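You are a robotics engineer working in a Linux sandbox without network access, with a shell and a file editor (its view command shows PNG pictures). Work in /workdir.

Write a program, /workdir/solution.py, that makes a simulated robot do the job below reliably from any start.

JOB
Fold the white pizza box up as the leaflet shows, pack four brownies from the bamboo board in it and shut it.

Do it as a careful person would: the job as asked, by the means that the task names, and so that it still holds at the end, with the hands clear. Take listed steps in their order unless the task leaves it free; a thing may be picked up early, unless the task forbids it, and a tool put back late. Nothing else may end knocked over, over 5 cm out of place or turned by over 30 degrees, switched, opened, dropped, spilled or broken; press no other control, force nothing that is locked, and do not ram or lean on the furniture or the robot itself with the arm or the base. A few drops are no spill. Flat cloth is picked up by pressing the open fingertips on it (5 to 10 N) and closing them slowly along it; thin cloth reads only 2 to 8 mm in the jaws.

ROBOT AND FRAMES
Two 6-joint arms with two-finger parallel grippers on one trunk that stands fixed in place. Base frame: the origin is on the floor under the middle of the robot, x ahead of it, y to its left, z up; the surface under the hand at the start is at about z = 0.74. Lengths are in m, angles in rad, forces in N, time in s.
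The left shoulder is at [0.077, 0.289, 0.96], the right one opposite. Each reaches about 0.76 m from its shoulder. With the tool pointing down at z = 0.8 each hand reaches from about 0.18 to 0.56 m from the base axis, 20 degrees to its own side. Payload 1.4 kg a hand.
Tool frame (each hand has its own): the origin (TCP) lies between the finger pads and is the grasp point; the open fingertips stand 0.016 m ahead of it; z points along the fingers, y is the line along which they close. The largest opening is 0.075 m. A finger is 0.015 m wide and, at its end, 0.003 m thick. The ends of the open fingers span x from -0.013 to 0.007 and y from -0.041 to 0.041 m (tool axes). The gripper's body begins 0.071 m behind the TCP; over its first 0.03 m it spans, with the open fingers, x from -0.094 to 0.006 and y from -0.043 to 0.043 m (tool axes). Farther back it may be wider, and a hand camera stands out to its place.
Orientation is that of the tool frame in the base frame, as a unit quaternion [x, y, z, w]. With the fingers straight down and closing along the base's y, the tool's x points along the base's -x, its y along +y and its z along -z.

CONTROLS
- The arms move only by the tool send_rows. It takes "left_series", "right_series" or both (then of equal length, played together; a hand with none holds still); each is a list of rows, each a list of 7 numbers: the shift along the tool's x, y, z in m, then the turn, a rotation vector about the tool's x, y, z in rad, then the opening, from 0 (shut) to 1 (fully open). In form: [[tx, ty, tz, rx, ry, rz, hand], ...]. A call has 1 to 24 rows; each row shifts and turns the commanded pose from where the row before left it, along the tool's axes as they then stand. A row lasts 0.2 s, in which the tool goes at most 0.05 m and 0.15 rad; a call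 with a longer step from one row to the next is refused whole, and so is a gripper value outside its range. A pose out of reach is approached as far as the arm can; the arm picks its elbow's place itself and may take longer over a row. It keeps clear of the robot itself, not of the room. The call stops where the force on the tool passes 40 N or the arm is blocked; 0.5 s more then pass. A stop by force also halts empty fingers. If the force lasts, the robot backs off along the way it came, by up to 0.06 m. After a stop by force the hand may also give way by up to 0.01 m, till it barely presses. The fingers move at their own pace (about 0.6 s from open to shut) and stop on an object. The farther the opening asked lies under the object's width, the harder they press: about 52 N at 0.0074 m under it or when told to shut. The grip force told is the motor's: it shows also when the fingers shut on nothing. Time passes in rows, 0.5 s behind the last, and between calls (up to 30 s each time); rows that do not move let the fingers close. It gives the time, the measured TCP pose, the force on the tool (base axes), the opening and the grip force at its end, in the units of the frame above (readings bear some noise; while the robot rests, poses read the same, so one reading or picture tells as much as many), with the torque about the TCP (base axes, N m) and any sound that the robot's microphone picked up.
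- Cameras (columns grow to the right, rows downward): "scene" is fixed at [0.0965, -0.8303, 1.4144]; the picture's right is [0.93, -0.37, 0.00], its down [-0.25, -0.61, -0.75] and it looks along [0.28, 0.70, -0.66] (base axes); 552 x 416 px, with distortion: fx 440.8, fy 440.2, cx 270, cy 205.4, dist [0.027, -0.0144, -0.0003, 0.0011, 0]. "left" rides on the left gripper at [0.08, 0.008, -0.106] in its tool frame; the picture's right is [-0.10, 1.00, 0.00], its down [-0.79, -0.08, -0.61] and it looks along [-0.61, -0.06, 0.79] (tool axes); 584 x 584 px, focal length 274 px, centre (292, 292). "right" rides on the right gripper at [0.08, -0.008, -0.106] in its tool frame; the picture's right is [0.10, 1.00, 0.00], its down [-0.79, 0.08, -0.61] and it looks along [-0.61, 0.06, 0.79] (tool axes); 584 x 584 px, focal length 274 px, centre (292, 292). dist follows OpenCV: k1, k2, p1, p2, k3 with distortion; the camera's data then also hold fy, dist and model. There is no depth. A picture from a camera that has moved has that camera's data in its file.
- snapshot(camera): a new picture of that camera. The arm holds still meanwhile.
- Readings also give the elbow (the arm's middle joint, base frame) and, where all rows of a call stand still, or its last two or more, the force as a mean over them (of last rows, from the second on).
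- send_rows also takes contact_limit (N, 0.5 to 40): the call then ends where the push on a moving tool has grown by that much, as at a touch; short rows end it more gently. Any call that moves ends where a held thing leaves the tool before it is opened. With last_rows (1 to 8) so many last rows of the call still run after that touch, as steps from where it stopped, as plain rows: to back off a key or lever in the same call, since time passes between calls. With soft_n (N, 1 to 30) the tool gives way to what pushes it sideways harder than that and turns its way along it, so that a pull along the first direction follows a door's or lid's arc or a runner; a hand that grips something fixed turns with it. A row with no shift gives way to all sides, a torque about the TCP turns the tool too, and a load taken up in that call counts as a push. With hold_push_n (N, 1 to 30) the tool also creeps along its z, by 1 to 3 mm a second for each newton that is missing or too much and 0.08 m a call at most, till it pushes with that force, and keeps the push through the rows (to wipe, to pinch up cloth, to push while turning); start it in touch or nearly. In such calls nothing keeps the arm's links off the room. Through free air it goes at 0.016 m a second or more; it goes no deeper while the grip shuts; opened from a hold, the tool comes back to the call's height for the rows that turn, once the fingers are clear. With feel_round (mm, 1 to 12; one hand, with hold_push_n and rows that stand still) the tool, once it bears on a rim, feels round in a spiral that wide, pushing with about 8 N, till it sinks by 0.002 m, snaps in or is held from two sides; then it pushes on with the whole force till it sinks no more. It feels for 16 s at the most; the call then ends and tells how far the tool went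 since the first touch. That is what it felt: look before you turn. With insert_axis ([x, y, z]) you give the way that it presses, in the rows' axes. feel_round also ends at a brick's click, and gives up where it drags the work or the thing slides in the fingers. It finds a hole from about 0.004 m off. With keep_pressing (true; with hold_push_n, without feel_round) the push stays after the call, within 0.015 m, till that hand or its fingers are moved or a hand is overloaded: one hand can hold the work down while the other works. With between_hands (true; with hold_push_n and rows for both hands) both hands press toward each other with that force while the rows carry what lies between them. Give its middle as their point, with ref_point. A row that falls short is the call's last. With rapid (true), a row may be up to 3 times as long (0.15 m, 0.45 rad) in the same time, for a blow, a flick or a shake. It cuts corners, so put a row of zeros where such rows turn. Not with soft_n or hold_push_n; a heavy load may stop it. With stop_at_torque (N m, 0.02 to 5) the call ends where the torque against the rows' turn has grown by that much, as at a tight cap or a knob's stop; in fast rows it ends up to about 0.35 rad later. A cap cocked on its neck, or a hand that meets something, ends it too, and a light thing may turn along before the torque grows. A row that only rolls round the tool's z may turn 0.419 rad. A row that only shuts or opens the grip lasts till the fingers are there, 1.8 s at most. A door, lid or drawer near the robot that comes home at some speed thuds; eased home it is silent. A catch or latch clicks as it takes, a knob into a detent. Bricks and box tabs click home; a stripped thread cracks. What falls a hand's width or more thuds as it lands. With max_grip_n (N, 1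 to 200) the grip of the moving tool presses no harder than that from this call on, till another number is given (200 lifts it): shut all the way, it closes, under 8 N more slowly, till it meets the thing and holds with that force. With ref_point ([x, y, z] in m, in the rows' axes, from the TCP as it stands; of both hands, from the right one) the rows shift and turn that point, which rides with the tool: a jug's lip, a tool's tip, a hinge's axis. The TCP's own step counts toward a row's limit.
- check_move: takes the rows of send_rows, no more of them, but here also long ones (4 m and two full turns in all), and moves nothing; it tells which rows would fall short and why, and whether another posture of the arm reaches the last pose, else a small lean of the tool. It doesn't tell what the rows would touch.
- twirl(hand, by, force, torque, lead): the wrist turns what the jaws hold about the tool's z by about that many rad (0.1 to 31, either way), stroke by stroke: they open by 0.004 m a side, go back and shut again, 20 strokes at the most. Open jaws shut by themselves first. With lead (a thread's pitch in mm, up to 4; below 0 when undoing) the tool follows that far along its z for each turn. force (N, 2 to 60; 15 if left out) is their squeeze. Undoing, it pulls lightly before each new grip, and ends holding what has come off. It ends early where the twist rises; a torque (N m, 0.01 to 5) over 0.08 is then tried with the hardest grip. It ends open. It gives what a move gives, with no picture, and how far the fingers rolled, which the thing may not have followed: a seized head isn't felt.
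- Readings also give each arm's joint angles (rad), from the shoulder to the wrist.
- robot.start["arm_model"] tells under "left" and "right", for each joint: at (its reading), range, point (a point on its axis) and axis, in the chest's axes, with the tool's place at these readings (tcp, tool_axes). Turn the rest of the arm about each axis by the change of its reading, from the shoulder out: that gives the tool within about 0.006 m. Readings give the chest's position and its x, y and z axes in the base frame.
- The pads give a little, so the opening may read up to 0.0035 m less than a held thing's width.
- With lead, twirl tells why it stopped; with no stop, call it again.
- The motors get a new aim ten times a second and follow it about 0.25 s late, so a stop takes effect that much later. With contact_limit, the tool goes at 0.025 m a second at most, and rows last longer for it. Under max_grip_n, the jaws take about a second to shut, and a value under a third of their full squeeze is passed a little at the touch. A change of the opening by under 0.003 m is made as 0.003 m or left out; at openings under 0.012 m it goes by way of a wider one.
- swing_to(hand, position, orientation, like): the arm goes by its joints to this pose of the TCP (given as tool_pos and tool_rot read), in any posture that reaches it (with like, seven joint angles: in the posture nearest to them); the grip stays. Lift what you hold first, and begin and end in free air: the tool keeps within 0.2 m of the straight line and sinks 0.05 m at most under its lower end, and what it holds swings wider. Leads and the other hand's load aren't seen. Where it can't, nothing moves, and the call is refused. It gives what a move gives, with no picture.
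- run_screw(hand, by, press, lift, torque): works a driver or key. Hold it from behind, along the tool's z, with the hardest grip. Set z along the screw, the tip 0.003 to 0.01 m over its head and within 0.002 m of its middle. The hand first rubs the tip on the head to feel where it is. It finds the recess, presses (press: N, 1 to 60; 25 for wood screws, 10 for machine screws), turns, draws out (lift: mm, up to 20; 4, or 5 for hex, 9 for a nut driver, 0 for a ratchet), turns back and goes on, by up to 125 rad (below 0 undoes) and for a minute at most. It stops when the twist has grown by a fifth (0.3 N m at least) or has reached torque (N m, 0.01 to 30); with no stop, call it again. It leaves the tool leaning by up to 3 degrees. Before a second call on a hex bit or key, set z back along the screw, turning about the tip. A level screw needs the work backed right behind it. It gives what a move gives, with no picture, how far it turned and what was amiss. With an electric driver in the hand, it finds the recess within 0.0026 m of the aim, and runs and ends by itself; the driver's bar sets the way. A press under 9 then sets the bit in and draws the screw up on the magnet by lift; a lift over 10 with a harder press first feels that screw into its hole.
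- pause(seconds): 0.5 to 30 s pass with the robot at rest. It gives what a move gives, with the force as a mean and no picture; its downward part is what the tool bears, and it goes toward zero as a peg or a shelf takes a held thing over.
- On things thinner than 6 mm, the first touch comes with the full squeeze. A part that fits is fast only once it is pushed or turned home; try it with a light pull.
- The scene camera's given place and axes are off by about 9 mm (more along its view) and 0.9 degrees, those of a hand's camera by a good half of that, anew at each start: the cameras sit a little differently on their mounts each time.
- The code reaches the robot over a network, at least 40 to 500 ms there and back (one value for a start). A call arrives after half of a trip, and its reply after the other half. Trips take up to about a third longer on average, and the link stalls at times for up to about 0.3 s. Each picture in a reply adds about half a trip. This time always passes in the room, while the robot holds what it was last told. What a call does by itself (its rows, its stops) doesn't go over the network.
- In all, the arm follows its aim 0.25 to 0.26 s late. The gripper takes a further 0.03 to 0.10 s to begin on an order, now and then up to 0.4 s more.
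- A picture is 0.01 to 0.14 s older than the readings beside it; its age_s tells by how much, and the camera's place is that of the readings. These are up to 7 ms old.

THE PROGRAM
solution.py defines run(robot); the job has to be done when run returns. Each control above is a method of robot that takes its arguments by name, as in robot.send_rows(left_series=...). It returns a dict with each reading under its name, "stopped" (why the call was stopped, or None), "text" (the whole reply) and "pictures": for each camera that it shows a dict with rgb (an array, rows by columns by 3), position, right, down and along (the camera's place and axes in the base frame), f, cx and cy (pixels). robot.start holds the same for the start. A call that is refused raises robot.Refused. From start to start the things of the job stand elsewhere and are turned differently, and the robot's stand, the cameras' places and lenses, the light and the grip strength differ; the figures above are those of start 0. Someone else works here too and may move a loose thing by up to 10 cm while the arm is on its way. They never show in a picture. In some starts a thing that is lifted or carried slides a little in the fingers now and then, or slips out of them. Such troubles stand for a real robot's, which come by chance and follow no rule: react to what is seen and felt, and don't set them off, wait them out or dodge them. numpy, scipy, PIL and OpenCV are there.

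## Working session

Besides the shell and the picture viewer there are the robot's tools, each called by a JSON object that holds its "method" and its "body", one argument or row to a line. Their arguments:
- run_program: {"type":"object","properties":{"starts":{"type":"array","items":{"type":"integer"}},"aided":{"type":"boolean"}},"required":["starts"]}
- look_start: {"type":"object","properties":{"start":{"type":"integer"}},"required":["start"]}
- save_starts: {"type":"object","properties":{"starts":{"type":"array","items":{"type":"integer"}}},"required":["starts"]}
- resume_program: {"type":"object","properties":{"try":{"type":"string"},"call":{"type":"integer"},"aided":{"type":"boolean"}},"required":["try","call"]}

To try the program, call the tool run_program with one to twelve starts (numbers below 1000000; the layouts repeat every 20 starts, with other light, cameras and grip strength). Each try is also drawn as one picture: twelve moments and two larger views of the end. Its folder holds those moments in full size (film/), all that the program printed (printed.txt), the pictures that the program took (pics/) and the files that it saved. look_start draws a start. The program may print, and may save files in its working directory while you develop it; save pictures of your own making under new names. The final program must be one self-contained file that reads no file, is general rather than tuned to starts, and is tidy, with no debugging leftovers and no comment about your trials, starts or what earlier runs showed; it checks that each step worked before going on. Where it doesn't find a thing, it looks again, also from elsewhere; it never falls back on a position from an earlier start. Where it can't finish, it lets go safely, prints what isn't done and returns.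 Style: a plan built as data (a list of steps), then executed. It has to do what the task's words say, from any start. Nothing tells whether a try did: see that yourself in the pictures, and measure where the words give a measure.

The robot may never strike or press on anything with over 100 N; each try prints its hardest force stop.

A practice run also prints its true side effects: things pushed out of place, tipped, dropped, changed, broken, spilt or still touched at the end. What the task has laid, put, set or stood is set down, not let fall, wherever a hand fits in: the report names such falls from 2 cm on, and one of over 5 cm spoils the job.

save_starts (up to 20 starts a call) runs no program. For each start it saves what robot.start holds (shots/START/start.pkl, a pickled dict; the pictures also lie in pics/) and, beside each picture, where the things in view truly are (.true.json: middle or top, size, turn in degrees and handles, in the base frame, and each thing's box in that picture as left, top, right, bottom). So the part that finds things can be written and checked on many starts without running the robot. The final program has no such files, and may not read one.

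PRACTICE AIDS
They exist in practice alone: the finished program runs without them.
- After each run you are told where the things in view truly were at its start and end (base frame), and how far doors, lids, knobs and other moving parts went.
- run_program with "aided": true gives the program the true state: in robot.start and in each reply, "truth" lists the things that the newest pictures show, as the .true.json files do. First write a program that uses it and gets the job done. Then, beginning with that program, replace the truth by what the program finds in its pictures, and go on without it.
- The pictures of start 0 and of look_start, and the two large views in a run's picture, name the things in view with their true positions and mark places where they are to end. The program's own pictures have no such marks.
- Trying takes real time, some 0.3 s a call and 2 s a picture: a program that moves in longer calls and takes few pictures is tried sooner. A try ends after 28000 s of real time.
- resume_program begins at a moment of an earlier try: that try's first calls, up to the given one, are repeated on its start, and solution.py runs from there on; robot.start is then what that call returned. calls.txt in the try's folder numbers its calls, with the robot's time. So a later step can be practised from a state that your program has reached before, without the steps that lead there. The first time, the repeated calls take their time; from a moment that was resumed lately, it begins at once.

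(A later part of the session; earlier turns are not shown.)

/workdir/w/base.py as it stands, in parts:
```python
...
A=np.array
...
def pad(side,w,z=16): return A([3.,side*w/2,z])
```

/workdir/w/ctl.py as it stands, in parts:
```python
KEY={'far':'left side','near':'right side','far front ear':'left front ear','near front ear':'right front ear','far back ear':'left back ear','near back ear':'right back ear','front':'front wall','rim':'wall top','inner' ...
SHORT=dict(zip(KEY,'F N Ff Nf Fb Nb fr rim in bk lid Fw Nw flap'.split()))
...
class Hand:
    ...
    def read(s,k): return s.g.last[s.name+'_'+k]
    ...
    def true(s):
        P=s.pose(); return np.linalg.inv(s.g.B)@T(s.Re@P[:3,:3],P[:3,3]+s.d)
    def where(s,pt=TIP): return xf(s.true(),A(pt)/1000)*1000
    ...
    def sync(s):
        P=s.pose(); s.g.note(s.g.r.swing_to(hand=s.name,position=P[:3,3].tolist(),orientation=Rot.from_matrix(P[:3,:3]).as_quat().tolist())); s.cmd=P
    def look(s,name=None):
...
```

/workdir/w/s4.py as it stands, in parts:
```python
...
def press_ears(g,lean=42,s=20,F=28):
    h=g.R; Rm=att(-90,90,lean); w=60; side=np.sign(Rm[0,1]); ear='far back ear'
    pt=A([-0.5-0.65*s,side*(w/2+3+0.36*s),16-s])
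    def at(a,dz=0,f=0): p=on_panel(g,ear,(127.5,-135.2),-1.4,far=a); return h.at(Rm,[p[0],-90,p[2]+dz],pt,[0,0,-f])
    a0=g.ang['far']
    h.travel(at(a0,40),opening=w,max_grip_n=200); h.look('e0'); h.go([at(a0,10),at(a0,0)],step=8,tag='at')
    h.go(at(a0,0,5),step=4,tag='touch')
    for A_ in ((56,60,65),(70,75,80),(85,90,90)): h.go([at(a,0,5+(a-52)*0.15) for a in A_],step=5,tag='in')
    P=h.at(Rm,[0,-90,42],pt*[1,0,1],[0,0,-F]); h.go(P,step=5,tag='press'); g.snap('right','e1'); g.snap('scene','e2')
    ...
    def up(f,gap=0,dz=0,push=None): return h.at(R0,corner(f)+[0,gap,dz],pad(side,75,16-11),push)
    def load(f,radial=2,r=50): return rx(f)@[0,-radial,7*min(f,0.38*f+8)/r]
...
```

View /workdir/tmp/a.png

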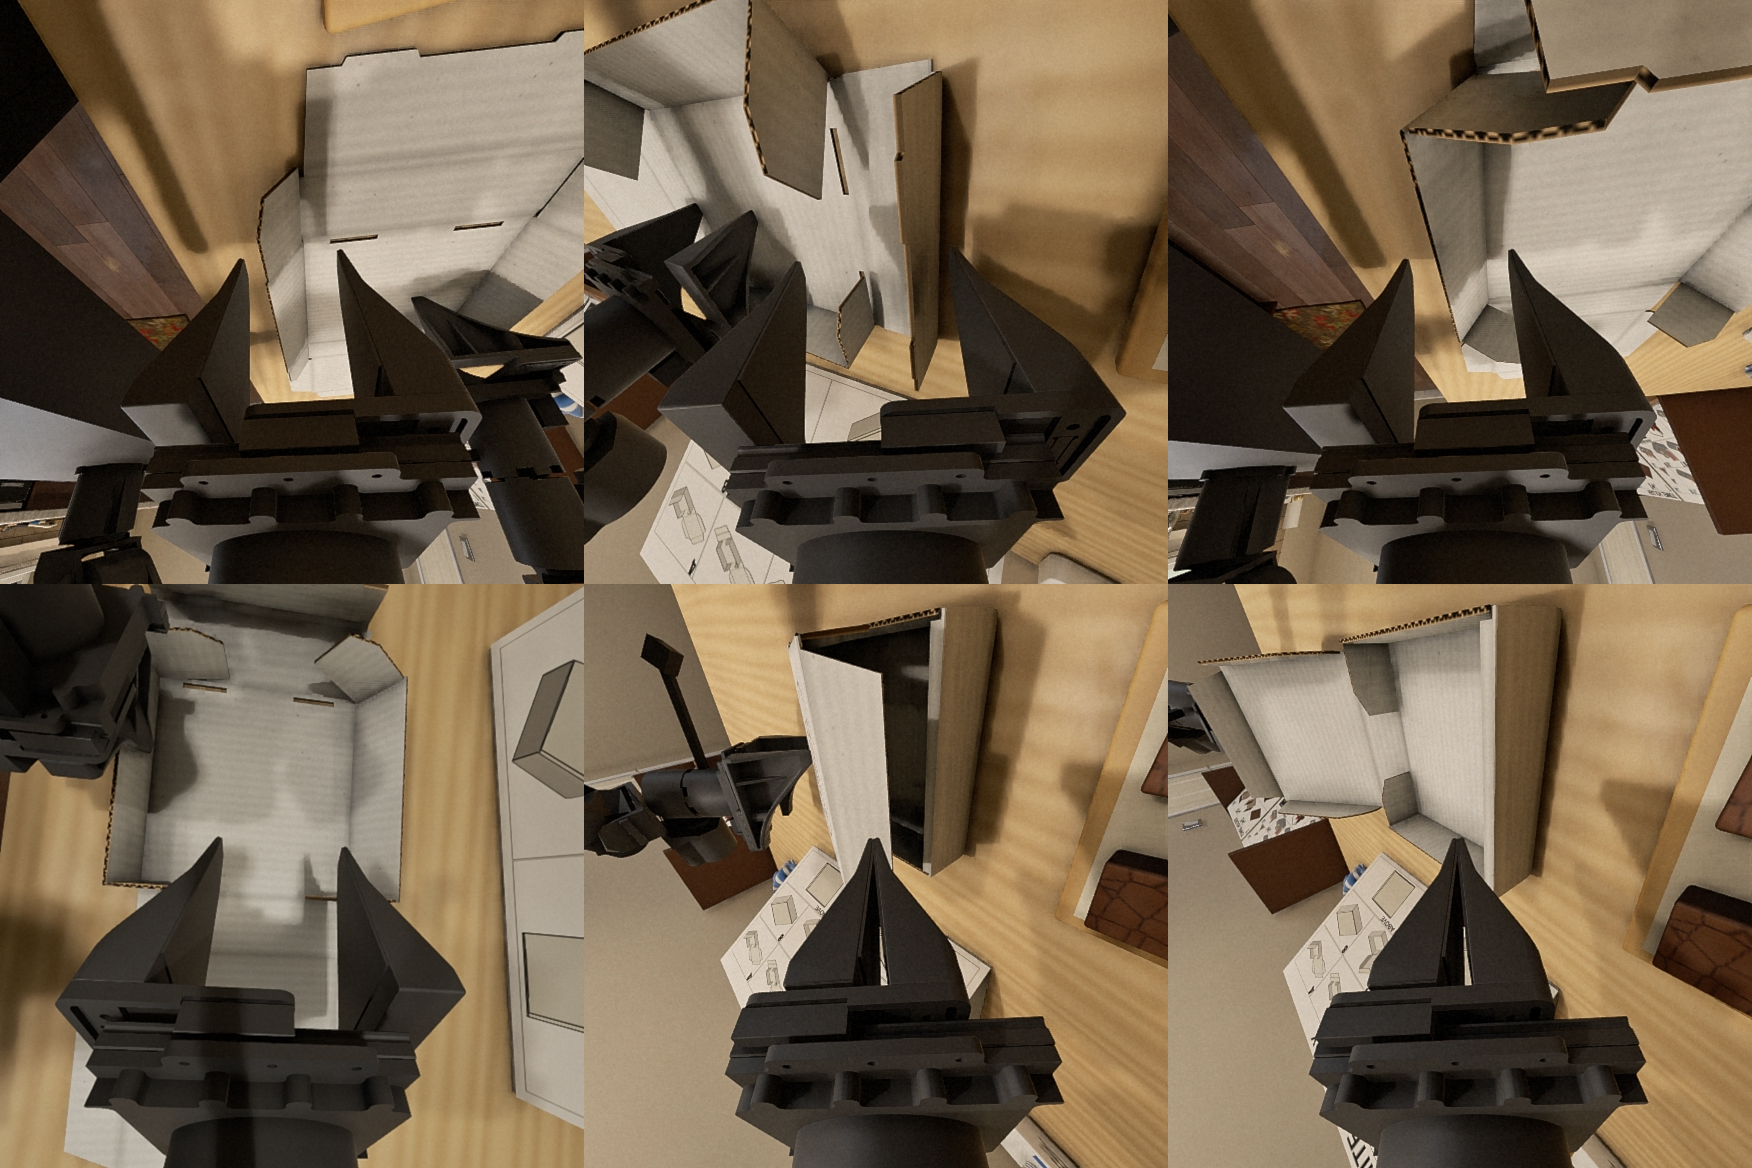

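```bash
mkdir -p /workdir/p /workdir/old; cd /workdir; mv *.pkl old/; cat > p/10_geometry.py <<'E'
"""Folds a flat pizza box blank, packs four brownies into it and shuts it.

Lengths are in mm, angles in degrees (joints and rotation vectors in rad), forces in N. Places are given in the box
frame: its origin lies on the table under the middle of the floor panel, u points to the far wall, v to the front
wall and z up. The hand cameras match the card's edges to a model of the blank. That calibrates the arms, locates the
box and measures the folds.
"""
import re

import cv2
import numpy as np

TABLE = 740.0
UP = np.array([0.0, 0.0, 1.0])


class Setback(Exception):
    """A step did not go as planned."""


# ---------------------------------------------------------------- geometry

def vec(*values):
    return np.array(values, float)


def sin(degrees):
    return np.sin(np.radians(degrees))


def cos(degrees):
    return np.cos(np.radians(degrees))


def rotation(vector):
    return cv2.Rodrigues(np.asarray(vector, float))[0]


def rotvec(matrix):
    return cv2.Rodrigues(np.ascontiguousarray(matrix))[0].ravel()


def rx(degrees):
    return rotation([np.radians(degrees), 0, 0])


def ry(degrees):
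    return rotation([0, np.radians(degrees), 0])


def rz(degrees):
    return rotation([0, 0, np.radians(degrees)])


def att(face, azimuth=0, tilt=0):
    """Attitude of a hand: fingers down with the camera looking toward `face`, then tips swung toward `azimuth`."""
    return rz(azimuth) @ ry(-tilt) @ rz(face - azimuth) @ np.diag([-1.0, 1.0, -1.0])


def frame(axes, origin):
    pose = np.eye(4)
    pose[:3, :3], pose[:3, 3] = axes, origin
    return pose


def squared_up(axes):
    left, _, right = np.linalg.svd(axes)
    return left @ right


def apply(pose, points):
    return np.asarray(points) @ pose[:3, :3].T + pose[:3, 3]


def inverse(pose):
    return frame(pose[:3, :3].T, -pose[:3, :3].T @ pose[:3, 3])


def nudged(pose, step):
    """The pose shifted by step[:3] and turned about its origin by step[3:], both in the outer axes."""
    return frame(rotation(step[3:6]) @ pose[:3, :3], pose[:3, 3] + step[:3])


def step_between(start, end):
    return np.r_[end[:3, 3] - start[:3, 3], rotvec(end[:3, :3] @ start[:3, :3].T)]


def on_table(x, y, yaw):
    return frame(rz(yaw), (x, y, TABLE))


def between(start, end, count):
    """Evenly spaced values after `start`, up to `end`."""
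    return list(np.linspace(start, end, count + 1)[1:])


E
cat > p/20_arm.py <<'E'
# ---------------------------------------------------------------- arms

JOINTS = [0, 1, 3, 4, 5, 6]
SERVO_STIFFNESS = vec(250, 350, 350, 20, 12, 10) * 1000      # N mm per rad between command and reading
FLEX = vec(0.5, 0.5, 1.5, 12, 14, 14) * 1e-6                 # rad per N mm between reading and true angle
HAND_WEIGHT, HAND_CENTRE = 9.8, vec(-40, 0, -120)
# Unknowns of each arm: joint offsets (6), shift (3) and lean (2) of its foot, shift (3) and turn (3) of its camera.
ERROR_MEAN = np.r_[np.zeros(9), 0.005, -0.017, np.zeros(6)]
ERROR_SPREAD = np.r_[np.radians([1, 1, 1, 2.5, 2.5, 5]), 8, 8, 4, 0.008, 0.008, 5, 5, 5, 0.008, 0.008, 0.008]


class Arm:
    """Kinematics of one arm, and how its true hand departs from the readings."""

    def __init__(self, model, chest):
        self.home = np.array(model['at'])[JOINTS]
        self.limits = np.array(model['range'])[JOINTS]
        self.points = apply(chest, np.array(model['point'])[JOINTS] * 1000)
        axes = np.array(model['axis'])[JOINTS] @ chest[:3, :3].T
        self.axes = axes / np.linalg.norm(axes, axis=1)[:, None]
        self.tool = chest @ frame(squared_up(np.array(model['tool_axes']).T), np.array(model['tcp']) * 1000)

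    def forward(self, joints):
        """Tool pose, Jacobian and a point on each joint's axis."""
        pose, points, axes = np.eye(4), [], []
        for point, axis, angle in zip(self.points, self.axes, joints - self.home):
            points.append(apply(pose, point))
            axes.append(pose[:3, :3] @ axis)
            turn = rotation(axis * angle)
            pose = pose @ frame(turn, point - turn @ point)
        pose, points, axes = pose @ self.tool, np.array(points), np.array(axes)
        return pose, np.vstack([np.cross(axes, pose[:3, 3] - points).T, axes.T]), points

    def solve(self, pose, joints=None):
        """Joint angles for a tool pose, and their margin to the limits (negative when out of reach)."""
        joints = self.home if joints is None else joints
        scale = vec(1, 1, 1, 200, 200, 200)
        for _ in range(60):
            now, jacobian, _ = self.forward(joints)
            error, jacobian = step_between(now, pose) * scale, jacobian * scale[:, None]
            if np.linalg.norm(error) < 0.02:
                break
            step = np.linalg.solve(jacobian.T @ jacobian + 10 * np.eye(6), jacobian.T @ error)
            joints = joints + step * min(1, 0.3 / np.abs(step).max())
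        margin = np.minimum(joints - self.limits[:, 0], self.limits[:, 1] - joints).min()
        return joints, margin if np.linalg.norm(error) < 1 else -1

    def foot(self, errors):
        turn = rotation([errors[9], errors[10], 0])
        return frame(turn, errors[6:9] + self.points[0] - turn @ self.points[0])

    def bend(self, joints, errors, load):
        """What each joint truly has beyond its reading, under a load (force and torque) on the tool."""
        pose, jacobian, _ = self.forward(joints)
        weight = -HAND_WEIGHT * UP
        return errors[:6] + FLEX * (jacobian.T @ (load + np.r_[weight, np.cross(pose[:3, :3] @ HAND_CENTRE, weight)]))

    def true_pose(self, joints, errors, load=0):
        return self.foot(errors) @ self.forward(joints + self.bend(joints, errors, load))[0]

    def command(self, pose, errors, push):
        """Pose to command so that the hand truly is at `pose` while it exerts `push` (force and torque)."""
        joints, _ = self.solve(inverse(self.foot(errors)) @ pose)
        give = self.forward(joints)[1].T @ push / SERVO_STIFFNESS
        return self.forward(joints - self.bend(joints, errors, -push) + give)[0]

    def spheres(self, joints, pose, width):
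        """Spheres (x, y, z, radius) that fill the arm, the gripper and its camera."""
        def chain(start, end, count):
            return list(np.linspace(start, end, count))

        hand = chain((-44, 0, -110, 40), (-44, 0, -170, 34), 3) + [(85, 0, -114, 24), (30, 0, -125, 16)]
        hand += chain((-12, -36, -88, 22), (-12, 36, -88, 22), 5)
        for side in (-1, 1):
            y = side * width / 2
            hand += chain((2, y + side, 11, 5), (-4, y + side * 4, -8, 10), 4)
            hand += chain((-8, y + side * 6, -20, 14), (-18, y + side * 12, -62, 25), 5)
            hand += [(x, side * 36, -88, 20) for x in (-80, -44)] + [(x, y + side * 12, -80, 18) for x in (-78, -46)]
        hand = np.array(hand)
        hand[:, :3] = apply(pose, hand[:, :3])
        at = self.forward(joints)[2]
        links = [chain(np.r_[at[i], radius], np.r_[at[i + 1], radius], 7) for i, radius in ((1, 50), (2, 45), (3, 42))]
        return np.vstack([hand, *links])


E
cat > p/30_blank.py <<'E'
# ---------------------------------------------------------------- the blank

CARD = 2.8


def _panels():
    """name: (parent, point on its crease, axis of its crease, outline, numbers of the outline's cut sides)."""
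    panels = {
        'floor': (None, None, None, [(-86.5, -91.5), (86.5, -91.5), (86.5, 91.5), (-86.5, 91.5)], ()),
        'front': ('floor', (0, 91.5), (1, 0), [(-88.8, 91.5), (88.8, 91.5), (88.8, 139.7), (-88.8, 139.7)], (1, 3)),
        'rim': ('front', (0, 139.7), (1, 0), [(-84.6, 139.7), (84.6, 139.7), (84.6, 146.5), (-84.6, 146.5)], (1, 3)),
        'inner': ('rim', (0, 146.5), (1, 0), [(-84.6, 146.5), (84.6, 146.5), (81.2, 192.8), (-81.2, 192.8)], (1, 3)),
        'back': ('floor', (0, -91.5), (-1, 0), [(86.5, -91.5), (-86.5, -91.5), (-86.5, -140), (86.5, -140)], (1, 3)),
        'lid': ('back', (0, -140), (-1, 0), [(81.2, -140), (-81.2, -140), (-81.2, -313.4), (81.2, -313.4)], ()),
        'flap': ('lid', (0, -313.4), (-1, 0), [(77.7, -313.4), (-77.7, -313.4), (-66, -353.3), (66, -353.3)],
                 (1, 2, 3)),
    }
    halves = {
        'wall': ('floor', (86.5, 0), (0, -1), [(86.5, 88.2), (86.5, -88.2), (135, -88.2), (135, 88.2)], (2,)),
        'front ear': ('wall', (0, 88.2), (1, 0),
                      [(90.5, 88.2), (133, 88.2), (133, 128.2), (123, 148.2), (90.5, 148.2)], (1, 2, 3, 4)),
        'back ear': ('wall', (0, -88.2), (-1, 0),
                     [(133, -88.2), (90.1, -88.2), (90.1, -144.2), (123, -144.2), (133, -124.2)], (1, 2, 3, 4)),
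        'wing': ('lid', (81.2, 0), (0, -1),
                 [(81.2, -145.8), (81.2, -307.6), (122.4, -291.3), (122.4, -190), (109, -165.5), (100.5, -155.4),
                  (91.4, -148.8)], (1, 2, 3, 4, 5, 6)),
    }
    for side, sign in (('far', 1), ('near', -1)):
        for name, (parent, point, axis, outline, cut) in halves.items():
            parent = f'{side} {parent}' if parent in halves else parent
            panels[f'{side} {name}'] = (parent, (sign * point[0], point[1]), (axis[0], sign * axis[1]),
                                        [(sign * u, v) for u, v in outline], cut)
    return panels


PANELS = _panels()
NAMES = list(PANELS)
HINGES = NAMES[1:]


def _handed(outline):
    """1 for an outline that runs anticlockwise, else -1."""
    (a, b), (c, d) = np.subtract(outline[1], outline[0]), np.subtract(outline[2], outline[1])
    return np.sign(a * d - b * c)


def _edge_samples():
    """Points along the cuts and creases of the flat blank: place, outward normal, panel number, crease or not."""
    lines = [('inner', (a, v), (b, v), 1, False)
             for a, b, v in ((81, 66, 192.8), (64, 32, 195.6), (31, -31, 192.8), (-32, -64, 195.6), (-66, -81, 192.8))]
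    for a, b in ((29.7, 66), (-66, -29.7)):
        lines += [('floor', (b, 82.7), (a, 82.7), 1, False), ('floor', (a, 87), (b, 87), 1, False)]
    for name in HINGES:
        outline, cut = PANELS[name][3:]
        lines += [(name, outline[i], outline[(i + 1) % len(outline)], _handed(outline), i == 0) for i in (0, *cut)]
    samples = []
    for name, start, end, handed, crease in lines:
        length = np.linalg.norm(np.subtract(end, start))
        along = np.subtract(end, start) / length
        for distance in np.arange(2.5, length - 1, 3.0):
            samples.append((*(start + distance * along), *(handed * along[::-1] * (1, -1)), NAMES.index(name), crease))
    samples = np.array(samples)
    return samples[:, :2], samples[:, 2:4], samples[:, 4].astype(int), samples[:, 5] > 0


EDGE_PLACE, EDGE_NORMAL, EDGE_PANEL, EDGE_IS_CREASE = _edge_samples()


def carried_by(hinge):
    """Which edge samples move with a hinge."""
    def hangs_on(name):
        return name is not None and (name == hinge or hangs_on(PANELS[name][0]))

    return np.array([hangs_on(name) for name in NAMES])[EDGE_PANEL]


def panel_poses(folds):
    """For each panel, the pose that takes it from the flat blank to its place at these fold angles."""
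    poses = {'floor': np.eye(4)}
    for name in HINGES:
        parent, point, axis = PANELS[name][:3]
        turn, centre = rotation(vec(*axis, 0) * np.radians(folds[name])), vec(*point, CARD / 2)
        poses[name] = poses[parent] @ frame(turn, centre - turn @ centre)
    return poses


def crossings(poses, eye, points):
    """For each panel and point: how far beyond the point the ray from the eye crosses the panel (nan if not)."""
    beyond = np.full((len(NAMES), len(points)), np.nan)
    for row, name in zip(beyond, NAMES):
        flat = inverse(poses[name])
        origin = apply(flat, eye)
        rays = apply(flat, points) - origin
        share = (CARD / 2 - origin[2]) / (rays[:, 2] + 1e-9)
        corners = np.array(PANELS[name][3])
        normals = (np.roll(corners, -1, 0) - corners)[:, ::-1] * (1, -1) * _handed(corners)
        outside = (origin[:2] + share[:, None] * rays[:, :2]) @ normals.T - (corners * normals).sum(1)
        hit = (outside < np.linalg.norm(normals, axis=1)).all(1) & (share > 0)
        row[hit] = ((share - 1) * np.linalg.norm(rays, axis=1))[hit]
    return beyond


class Outline:
    """The edge samples of the folded blank as they face an eye."""

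    def __init__(self, folds, eye):
        self.poses = panel_poses(folds)
        poses = np.array([self.poses[name] for name in NAMES])[EDGE_PANEL]
        face = poses[:, :3, 2]
        self.outward = np.einsum('nij,nj->ni', poses[:, :3, :2], EDGE_NORMAL)
        self.along = np.cross(face, self.outward)
        middle = np.einsum('nij,nj->ni', poses[:, :3, :2], EDGE_PLACE) + poses[:, :3, 3] + face * CARD / 2
        facing = ((eye - middle) * face).sum(1) / np.linalg.norm(eye - middle, axis=1)
        fold = np.array([folds.get(name, 0) for name in NAMES])[EDGE_PANEL]
        ridge = self.outward * sin(fold / 2)[:, None] - face * cos(fold / 2)[:, None]
        self.points = middle + CARD / 2 * np.where(EDGE_IS_CREASE[:, None], ridge, face * np.sign(facing)[:, None])
        beyond = crossings(self.poses, eye, self.points)
        beyond[EDGE_PANEL, np.arange(len(fold))] = np.nan
        hidden = (beyond < np.where(EDGE_IS_CREASE, -6, -1)).any(0)
        self.shown = ~hidden & np.where(EDGE_IS_CREASE, (fold > 45) & (facing < -0.12), np.abs(facing) > 0.12)
        self.white = ~EDGE_IS_CREASE & (facing > 0) & (face[:, 2] > 0.7)     # surely brighter than what lies outside
        self.weight = np.where(EDGE_IS_CREASE, 0.3, np.where(self.white, 1.0, 0.5))


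E
cat > p/40_vision.py <<'E'
# ---------------------------------------------------------------- seeing

BEARINGS = 16
POSE_NOISE = np.diag(np.r_[[0.8] * 3, [0.003] * 3] ** 2)      # what the arm model leaves unexplained


def sample(image, pixels):
    pixels = pixels.astype(np.float32)
    return cv2.remap(image, pixels[..., 0], pixels[..., 1], cv2.INTER_LINEAR, borderMode=cv2.BORDER_REPLICATE)


def camera_pose(picture):
    axes = np.array([picture['right'], picture['down'], picture['along']]).T
    return frame(squared_up(axes), np.array(picture['position']) * 1000)


class View:
    """A hand camera's picture, with the robot masked out. Spheres are given in the camera's frame."""

    def __init__(self, picture, spheres):
        self.rgb = cv2.GaussianBlur(picture['rgb'].astype(np.float32), (0, 0), 0.7)
        self.focal, self.centre = picture['f'], vec(picture['cx'], picture['cy']) - 0.5
        self.shade = np.log(self.rgb[..., 2] + 12)
        self.size = np.array(self.shade.shape[::-1])
        rays = self.rays(np.stack(np.meshgrid(*[np.arange(1.5, n, 4) for n in self.size]), -1))
        spheres = spheres[np.linalg.norm(spheres[:, :3], axis=1) > spheres[:, 3] + 5]
        covered = (rays @ spheres[:, :3].T > np.sqrt((spheres[:, :3] ** 2).sum(1) - spheres[:, 3] ** 2)).any(-1)
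        covered = cv2.resize(cv2.dilate(covered.astype(np.uint8), np.ones((3, 3))), tuple(self.size.tolist()))
        self.clear = np.pad(1 - covered[4:-4, 4:-4], 4).astype(np.float32)
        self.contrast, self.maps = None, {}

    def rays(self, pixels):
        rays = np.concatenate([(pixels - self.centre) / self.focal, np.ones_like(pixels[..., :1])], -1)
        return rays / np.linalg.norm(rays, axis=-1, keepdims=True)

    def pixels(self, points):
        """Where points of the camera's frame show; those behind it fall far outside."""
        depth = points[..., 2:]
        return np.where(depth > 20, self.focal * points[..., :2] / np.maximum(depth, 20) + self.centre, -1e4)

    def project(self, outline, cameras, chosen):
        """For each camera pose and chosen sample: pixel, outward unit normal, and weight (0 where not in sight)."""
        axes, eyes = cameras[:, :3, :3], cameras[:, None, :3, 3]
        points = outline.points[chosen] - eyes
        pixels = self.pixels(points @ axes)
        along = self.pixels((points + outline.along[chosen]) @ axes) - pixels
        outward = self.pixels((points + outline.outward[chosen]) @ axes) - pixels
        scale = np.linalg.norm(along, axis=-1) + 1e-9
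        normals = along[..., ::-1] * (1, -1) / scale[..., None]
        normals *= np.sign((normals * outward).sum(-1))[..., None]
        return pixels, normals, outline.weight[chosen] * np.minimum(scale, 1) * (sample(self.clear, pixels) > 0.9)

    def edge_maps(self, slack):
        """For each bearing: evidence (-1 to 1) of a step to darker within `slack` pixels, then of any step."""
        if self.contrast is None:
            x, y = np.meshgrid(*[np.arange(-7, 8)] * 2)
            steps = []
            for bearing in np.arange(BEARINGS // 2) * 360 / BEARINGS:
                across, along = x * cos(bearing) + y * sin(bearing), y * cos(bearing) - x * sin(bearing)
                kernel = -across * np.exp(-across ** 2 / 2.5 - along ** 2 / 24)
                steps.append(cv2.filter2D(self.shade, -1, 2 * kernel / np.abs(kernel).sum()) * self.clear)
            self.contrast = [np.clip((step - 0.06) / 0.16, 0, 1) for step in steps + [-step for step in steps]]
        if slack not in self.maps:
            disc = cv2.getStructuringElement(cv2.MORPH_ELLIPSE, (2 * slack + 1, 2 * slack + 1))
            darker = [cv2.dilate(step, disc) for step in self.contrast]
            either = [np.maximum(darker[i], 0.8 * darker[i - BEARINGS // 2]) for i in range(BEARINGS)]
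            self.maps[slack] = np.array([cv2.blur(near, (slack, slack)) - 0.3 - 0.6 * cv2.blur(near, (81, 81))
                                         for near in darker + either])
        return self.maps[slack]

    def score(self, outline, cameras, chosen, slack):
        """How well the chosen samples lie on edges of the picture, for each camera pose."""
        pixels, normals, weight = self.project(outline, cameras, chosen)
        bearing = np.rint(np.arctan2(normals[..., 1], normals[..., 0]) * BEARINGS / (2 * np.pi)).astype(int) % BEARINGS
        pixels = np.clip(np.rint(pixels), 0, self.size - 1).astype(int)
        evidence = self.edge_maps(slack)[bearing + BEARINGS * ~outline.white[chosen], pixels[..., 1], pixels[..., 0]]
        return (weight * evidence).sum(-1)

    def nearest_edges(self, pixels, normals, white, reach):
        """Distance along each normal to the likeliest edge, and whether there is one."""
        places = np.arange(-reach - 1, reach + 1.01, 0.5)
        line = pixels[:, None] + places[:, None] * normals[:, None]
        aside = (normals[:, ::-1] * (1, -1))[:, None]
        profile = np.mean([sample(self.shade, line + shift * aside) for shift in (-3, -1.5, 0, 1.5, 3)], 0)
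        step, places = (profile[:, :-4] - profile[:, 4:]) * (sample(self.clear, line[:, 2:-2]) > 0.9), places[2:-2]
        step = np.where(white[:, None], step, np.maximum(step, -0.6 * step))
        best = (np.minimum(step, 0.35 + 0.1 * step) * np.exp(-0.6 * (places / reach) ** 2)).argmax(1)
        inside = (best > 0) & (best < len(places) - 1)
        best, rows = np.clip(best, 1, len(places) - 2), np.arange(len(pixels))
        before, peak, after = step[rows, best - 1], step[rows, best], step[rows, best + 1]
        refined = np.clip(0.5 * (after - before) / np.maximum(2 * peak - before - after, 1e-3), -1, 1)
        return places[best] + 0.5 * refined, inside & (peak > 0.07)


class Match:
    """The camera pose and loose folds that lay the outline on a view's edges, refined from a first guess."""

    def __init__(self, view, camera, folds, expected, covariance, loose):
        self.camera, self.folds = camera, dict(folds)
        self.found = self.sought = 0.0
        stiffness = np.diag(np.r_[np.zeros(6), [np.radians(8) ** -2] * len(loose)])
        stiffness[:6, :6] = np.linalg.inv(covariance)
        self.information = stiffness
        for reach in (10, 7, 5, 4, 3, 3):
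            outline = Outline(self.folds, self.camera[:3, 3])
            pixels, normals, weight = (a[0] for a in view.project(outline, self.camera[None], slice(None)))
            used = np.flatnonzero(outline.shown & (weight > 0))
            if len(used) < 8:
                self.found = self.sought = 0.0
                return
            gaps, found = view.nearest_edges(pixels[used], normals[used], outline.white[used], reach)
            slopes = self.slopes(view, outline, used, normals[used], loose)
            drift = np.r_[step_between(expected, self.camera), np.radians([self.folds[n] - folds[n] for n in loose])]
            step = np.zeros(len(drift))
            for tolerance in np.maximum(reach / 3 * 0.75 ** np.arange(6), 0.9):
                misses = (gaps - slopes @ step) / tolerance
                trust = 0.25 * found * weight[used] / ((1 + misses ** 2) * tolerance) ** 2
                self.information = slopes.T @ (slopes * trust[:, None]) + stiffness
                step = np.linalg.solve(self.information, slopes.T @ (trust * gaps) - stiffness @ drift)
            self.camera = nudged(self.camera, step)
            for name, change in zip(loose, np.degrees(step[6:])):
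                self.folds[name] += change
        self.weights, self.hits = np.zeros((2, len(EDGE_PANEL)))
        self.weights[used] = weight[used]
        self.hits[used] = weight[used] * (found & (np.abs(gaps - slopes @ step) < 1.8))
        self.sought, self.found = self.weights.sum(), self.hits.sum()
        self.surprise = (drift + step)[:6] @ stiffness[:6, :6] @ (drift + step)[:6]

    def slopes(self, view, outline, used, normals, loose):
        """Pixels that each sample moves along its normal, per unit of camera motion and of each loose fold."""
        points, axes = outline.points[used], self.camera[:3, :3]
        rays = points - self.camera[:3, 3]
        local = rays @ axes
        depth = local[:, 2:]
        pull = np.c_[normals, -(normals * local[:, :2]).sum(1, keepdims=True) / depth] * view.focal / depth @ axes.T
        columns = [-pull, -np.cross(rays, pull)]
        for name in loose:
            pose, (point, axis) = outline.poses[name], PANELS[name][1:3]
            swing = np.cross(pose[:3, :2] @ axis, points - apply(pose, (*point, CARD / 2)))
            columns.append((carried_by(name)[used] * (swing * pull).sum(1))[:, None])
        return np.hstack(columns)

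    @property
    def merit(self):
        return 2 * self.found - self.sought - 0.5 * min(self.surprise, 30) if self.sought else -np.inf

    @property
    def good(self):
        return self.found > max(15, 0.6 * self.sought)


def likely_cameras(view, camera, folds, chosen, reach, turn, count):
    """The best distinct camera poses for a box shifted by up to `reach` mm and turned by up to `turn` degrees."""
    outline = Outline(folds, camera[:3, 3])
    chosen = np.flatnonzero(chosen & (outline.shown | (reach > 50) & ~EDGE_IS_CREASE))[::3]
    stride = np.clip(camera[2, 3] / 35, 4, 8) * (1.3 if reach > 50 else 1)
    shifts = np.arange(-np.ceil(reach / stride), np.ceil(reach / stride) + 1) * stride
    shifts = np.stack(np.meshgrid(shifts, shifts, [0]), -1).reshape(-1, 3)
    cameras, scores = [], []
    for yaw in np.arange(-np.ceil(turn / 2.5), np.ceil(turn / 2.5) + 1) * 2.5:
        poses = np.tile(frame(rz(yaw), 0) @ camera, (len(shifts), 1, 1))
        poses[:, :3, 3] += shifts
        cameras.append(poses)
        scores.append(view.score(outline, poses, chosen, 7))
    cameras, scores, best = np.concatenate(cameras), np.concatenate(scores), []
    while len(best) < count and scores.max() > 0:
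        best.append(cameras[scores.argmax()])
        scores[np.linalg.norm(cameras[:, :3, 3] - best[-1][:3, 3], axis=1) < 2.5 * stride] = 0
    return best


class World:
    """What is believed: the box's place and the arms' errors (one Kalman filter), and the fold angles."""

    PART = {'left': slice(3, 20), 'right': slice(20, 37)}

    def __init__(self):
        self.state = np.r_[390, -190, 0, ERROR_MEAN, ERROR_MEAN]
        self.covariance = np.diag(np.r_[100, 100, 30, ERROR_SPREAD, ERROR_SPREAD] ** 2)
        self.folds = dict.fromkeys(HINGES, 0.0)

    @property
    def box(self):
        return on_table(*self.state[:3])

    def errors(self, side):
        return self.state[self.PART[side]]

    def unsettle(self, shift, turn):
        """Allow for the box having moved by about this much."""
        self.covariance[:3, :3] += np.diag(vec(shift, shift, turn) ** 2)

    def linearise(self, side, camera_at, state):
        """The camera's pose in the box frame in this state, and its derivative."""
        def camera(values):
            return inverse(on_table(*values[:3])) @ camera_at(values[self.PART[side]])

        pose, slopes = camera(state), np.zeros((6, len(state)))
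        for i in np.r_[:3, self.PART[side]]:
            if self.covariance[i, i] > 0:
                slopes[:, i] = step_between(pose, camera(state + 1e-3 * (np.arange(len(state)) == i))) / 1e-3
        return pose, slopes

    def absorb(self, side, camera_at, match):
        """Kalman update from a matched camera pose."""
        state = self.state
        for _ in range(4):
            pose, slopes = self.linearise(side, camera_at, state)
            spread = slopes @ self.covariance @ slopes.T + POSE_NOISE
            gain = self.covariance @ slopes.T @ np.linalg.inv(spread)
            state = self.state + gain @ (step_between(pose, match.camera) + slopes @ (state - self.state))
        information = match.information.copy()
        information[:6, :6] += np.linalg.inv(spread) - np.linalg.inv(match.prior)
        self.covariance = self.covariance - gain @ (spread - np.linalg.inv(information)[:6, :6]) @ gain.T
        self.state, self.folds = state, match.folds

    def match(self, side, camera_at, view, wide):
        """The best match around the believed place of the box or, if `wide`, anywhere on the table."""
        camera, slopes = self.linearise(side, camera_at, self.state)
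        covariance = slopes @ self.covariance @ slopes.T + POSE_NOISE
        spread = np.sqrt(np.diag(covariance))
        reach, turn = (140, 35) if wide else (min(3 * spread[:2].max(), 40), min(3 * np.degrees(spread[5]), 12))
        everything = np.ones(len(EDGE_PANEL), bool)
        guesses = [camera] * (not wide)
        if reach > 6:
            guesses += likely_cameras(view, camera, self.folds, everything, reach, turn, 5 if wide else 2)
        if wide:
            covariance = covariance + np.diag(vec(30, 30, 0, 0, 0, 0.2) ** 2)
        loose = [name for name in HINGES if self.folds[name] > 2]
        matches = [Match(view, guess, self.folds, guess if wide else camera, covariance, loose) for guess in guesses]
        for match in matches:
            match.prior = covariance
        return max(matches, key=lambda match: match.merit, default=None)

    def observe(self, side, camera_at, view):
        """Takes in a view; tells whether the box was found in it."""
        match = self.match(side, camera_at, view, False)
        if not match.good or match.surprise > 40:
            other = self.match(side, camera_at, view, True)
            if other is None or not other.good:
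                return None
            match = other
            self.unsettle(100, 30)
        self.absorb(side, camera_at, match)
        return match


E
cat > tools/lib.py <<'E'
import os,sys,glob,pickle,time; os.chdir('/workdir')
for _f in sorted(glob.glob('/workdir/p/*.py')): exec(compile(open(_f).read(),_f,'exec'))
from PIL import Image
from scipy.spatial.transform import Rotation as Rot
np.set_printoptions(precision=2,suppress=True,linewidth=200); A=np.array
def fmt(v,d=0): return '('+','.join(f'{k:.{d}f}' for k in v)+')'
def start(k): return pickle.load(open(f'/workdir/shots/{k}/start.pkl','rb'))
_s=start(0); ARMS={h:Arm(_s['arm_model'][h],frame(A(_s['chest axes']).T,A(_s['chest position'])*1000)) for h in ('left','right')}
def pose_of(last,h): return frame(Rot.from_quat(last[h+'_tool_rot']).as_matrix(),A(last[h+'_tool_pos'])*1000)
def joints_of(last,h): return ARMS[h].solve(pose_of(last,h),A(last[h+'_joint angles'])[JOINTS])[0]
def shots(run):
    S=pickle.load(open(f'/workdir/runs/{run}/shots.pkl','rb'))
    for s in S: s['pic']['rgb']=cv2.imdecode(s['png'],1)
    return S
def overlay(view,m,k=1):
    im=view.rgb.astype(np.uint8).copy(); im[view.clear<0.5]=im[view.clear<0.5]//2+A([0,0,70],np.uint8); im=cv2.resize(im,None,fx=k,fy=k)
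    if m is None or not m.sought: return im
    o=Outline(m.folds,m.camera[:3,3]); px=view.project(o,m.camera[None],slice(None))[0][0]
    for j in np.flatnonzero(m.weights>0): cv2.circle(im,tuple(np.rint((px[j]+.5)*k-.5).astype(int).tolist()),1,(0,200,0) if m.hits[j] else (255,0,0),-1)
    return im
def sheet(ims,cols,scale=1):
    ims=[cv2.resize(i,None,fx=scale,fy=scale,interpolation=cv2.INTER_AREA) for i in ims]; H=max(i.shape[0] for i in ims); W=max(i.shape[1] for i in ims)
    o=np.zeros((H*-(-len(ims)//cols),W*cols,3),np.uint8)
    for n,i in enumerate(ims): o[n//cols*H:n//cols*H+i.shape[0],n%cols*W:n%cols*W+i.shape[1]]=i
    Image.fromarray(o).save('/workdir/tmp/a.png')
def see(w,h,pic,last):
    q=joints_of(last,h); M=inverse(pose_of(last,h))@camera_pose(pic); cam=lambda e:ARMS[h].true_pose(q,e)@nudged(M,e[11:])
    sp=np.vstack([ARMS[k].spheres(joints_of(last,k),ARMS[k].true_pose(joints_of(last,k),w.errors(k)),last[k+'_width']*1000) for k in ARMS])
    sp[:,:3]=apply(inverse(cam(w.errors(h))),sp[:,:3]); return View(pic,sp),cam,M
E
cat > tmp/b1.py <<'E'
exec(open('/workdir/tools/lib.py').read())
import json
ims=[]
for k in range(20):
    s=start(k); w=World(); t=time.time(); o=[]
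    for h in ('right','left'):
        v,cam,M=see(w,h,s['pictures'][h],s); m=w.observe(h,cam,v); o.append(f'{h[0]} {m.found:.0f}/{m.sought:.0f} s{m.surprise:.0f}' if m else 'FAIL')
        if k in (3,8,12): ims.append(overlay(v,m))
    b=[t for t in json.load(open(glob.glob(f'shots/{k}/pics/*scene.true.json')[0])) if t['name']=='white pizza box'][0]
    print(k,*o,fmt(w.state[:3]-[*A(b['centre'][:2])*1000,(b['yaw']+360)%360-180],1),f'{time.time()-t:.1f}s')
sheet(ims,3)
E
python3 tmp/b1.py
```

```text
Traceback (most recent call last):
  File "/workdir/tmp/b1.py", line 9, in <module>
    b=[t for t in json.load(open(glob.glob(f'shots/{k}/pics/*scene.true.json')[0])) if t['name']=='white pizza box'][0]
                                                                                       ~^^^^^^^^
TypeError: string indices must be integers, not 'str'
```

```bash
cd /workdir; python3 -c "
import json,glob;d=json.load(open(glob.glob('shots/0/pics/*scene.true.json')[0]));print(d.keys()); k=[k for k in d if isinstance(d[k],list)][0]; print(k,d[k][0])"; sed -i "s/true.json')\[0\])) if/true.json')[0]))['things'] if/" tmp/b1.py; python3 tmp/b1.py
```

```text
dict_keys(['time_s', 'things'])
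things {'name': 'white pizza box', 'centre': [0.397, -0.187, 0.741], 'size': [0.173, 0.183, 0.003], 'yaw': 178.0, 'tilt': 0, 'foot_top_z': [0.74, 0.743], 'box': [232, 183, 337, 256]}
0 r 453/453 s1 l 232/236 s1 (-0.3,-2.1,-0.1) 1.2s
1 r 435/435 s1 l 266/273 s0 (-4.6,0.9,-0.3) 1.0s
2 r 476/476 s1 l 260/260 s1 (-6.3,-0.9,-2.2) 1.1s
3 r 418/419 s2 l 243/255 s3 (2.2,0.4,2.1) 1.1s
4 r 462/462 s3 l 231/231 s1 (23.8,5.4,3.3) 1.1s
5 r 409/409 s1 l 262/262 s7 (7.2,-4.2,2.5) 1.0s
6 r 429/429 s1 l 250/250 s2 (7.1,-0.7,1.2) 1.1s
7 r 431/431 s1 l 217/231 s1 (-4.4,-2.1,-0.9) 1.0s
8 r 449/449 s1 l 247/255 s6 (-6.0,0.8,-1.7) 1.0s
9 r 417/417 s2 l 244/244 s3 (-2.0,-4.3,-2.4) 1.0s
10 r 429/429 s1 l 239/239 s2 (-2.2,-3.2,-1.4) 1.1s
11 r 437/437 s0 l 215/215 s6 (-3.1,1.4,1.6) 1.0s
12 r 416/416 s3 l 207/216 s3 (-9.6,-0.3,-1.2) 1.1s
13 r 400/400 s1 l 241/241 s3 (7.8,-2.9,-2.3) 1.0s
14 r 437/437 s0 l 274/274 s1 (5.3,-0.7,0.8) 1.0s
15 r 418/418 s0 l 260/263 s1 (-2.0,-2.7,-0.4) 1.0s
16 r 425/425 s2 l 249/252 s3 (-7.8,1.1,-2.0) 1.0s
17 r 400/400 s0 l 255/261 s2 (-4.6,-2.5,0.2) 2.5s
18 r 422/422 s3 l 243/243 s5 (-5.7,4.3,-0.1) 1.2s
19 r 424/426 s7 l 245/245 s1 (18.9,2.5,2.9) 1.0s
```

```bash
cd /workdir; cat > tmp/b2.py <<'E'
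exec(open('/workdir/tools/lib.py').read())
ims=[]
for k in (1,3,8):
    s=start(k); w=World(); S=shots(f'055_start{k}'); o=[]; t=time.time(); Ms={}
    for h in ('right','left'):
        v,cam,M=see(w,h,s['pictures'][h],s); m=w.observe(h,cam,v)
    for i,x in enumerate(S):
        h=x['cam']; v,cam,M=see(w,h,x['pic'],x['last']); m=w.observe(h,cam,v); o.append(f'{100*m.found/m.sought:.0f}/{m.surprise:.0f}' if m else 'FAIL'); Ms[h]=(M,x['M'])
        if k==8 and i in (2,9,15,25,30,40): ims.append(overlay(v,m))
    print(k,*o,f'{time.time()-t:.0f}s'); B=S[0]['B']; print('  box err',fmt(w.state[:3]-[*B[:2,3]*1000,np.degrees(np.arctan2(B[1,0],B[0,0]))],1))
    for h in Ms:
        e=w.errors(h); sd=np.sqrt(np.diag(w.covariance))[w.PART[h]]
        print('  ',h,fmt(np.degrees(e[:6]),1),fmt(e[6:9],1),fmt(e[9:11]*1000),'mount-apex',fmt(Ms[h][0][:3,3]+e[11:14]-Ms[h][1][:3,3]*1000,1),'sd',fmt(sd[11:14],1),fmt(np.degrees(e[14:]),1))
sheet(ims,3)
E
python3 tmp/b2.py
```

```text
1 100/0 100/2 100/1 100/3 100/2 100/2 100/1 100/0 100/1 100/1 94/3 100/1 100/1 100/1 100/2 100/0 100/1 100/1 100/4 100/0 100/0 99/2 100/1 100/1 100/2 100/1 100/2 100/1 100/2 100/1 100/0 100/2 100/1 100/3 100/2 100/1 100/1 86/2 100/1 98/2 100/1 100/1 100/2 100/3 6s
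  box err (-6.4,-3.7,-0.3)
   right (-0.3,0.9,0.3,2.0,0.9,-1.4) (3.1,1.0,-1.7) (1,-23) mount-apex (-1.2,-1.1,0.3) sd (0.3,1.0,0.6) (-0.2,0.5,-0.0)
   left (0.4,0.3,0.1,-0.4,-0.3,-0.3) (-3.0,-1.0,1.9) (6,-14) mount-apex (0.6,0.4,2.7) sd (0.3,1.0,0.6) (-0.1,-0.2,0.1)
3 99/3 98/2 99/1 100/3 100/2 100/1 100/1 100/1 100/0 100/2 99/1 97/1 100/3 100/2 100/0 100/0 100/1 100/3 100/3 100/1 100/1 100/2 100/5 100/1 100/1 100/1 100/3 100/4 100/4 100/1 88/0 100/1 100/4 100/0 99/1 100/1 100/2 100/1 100/3 97/2 100/3 100/1 100/1 100/4 6s
  box err (1.2,2.6,-0.1)
   right (0.2,0.9,0.3,-0.9,1.0,7.4) (-0.1,-1.6,-0.4) (5,-25) mount-apex (-0.4,0.2,1.0) sd (0.3,0.9,0.6) (0.3,-0.1,0.1)
   left (0.2,0.9,-0.5,-0.3,-0.1,-4.6) (0.2,1.7,2.7) (4,-12) mount-apex (0.2,-0.5,3.1) sd (0.3,1.0,0.6) (-0.5,-0.2,-0.1)
8 100/0 100/1 100/2 100/2 100/1 100/1 100/3 95/1 100/1 100/1 100/1 100/2 98/1 100/1 100/1 100/0 100/1 100/0 100/3 100/3 100/2 100/0 100/4 99/1 100/3 100/0 100/2 100/3 100/2 100/2 99/1 95/1 97/2 96/3 100/2 100/0 100/2 100/1 100/2 100/1 100/2 99/3 99/1 100/1 6s
  box err (0.1,-1.9,-0.8)
   right (-0.2,0.7,0.5,1.7,2.0,0.7) (10.0,2.8,-0.8) (7,-19) mount-apex (-1.3,-1.6,0.5) sd (0.3,1.0,0.5) (-0.5,0.3,-0.1)
   left (1.4,0.4,-0.3,-3.9,2.8,-3.4) (-9.9,-2.9,2.3) (1,-16) mount-apex (0.5,-0.1,2.2) sd (0.3,1.0,0.6) (-0.2,-0.1,0.1)
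```

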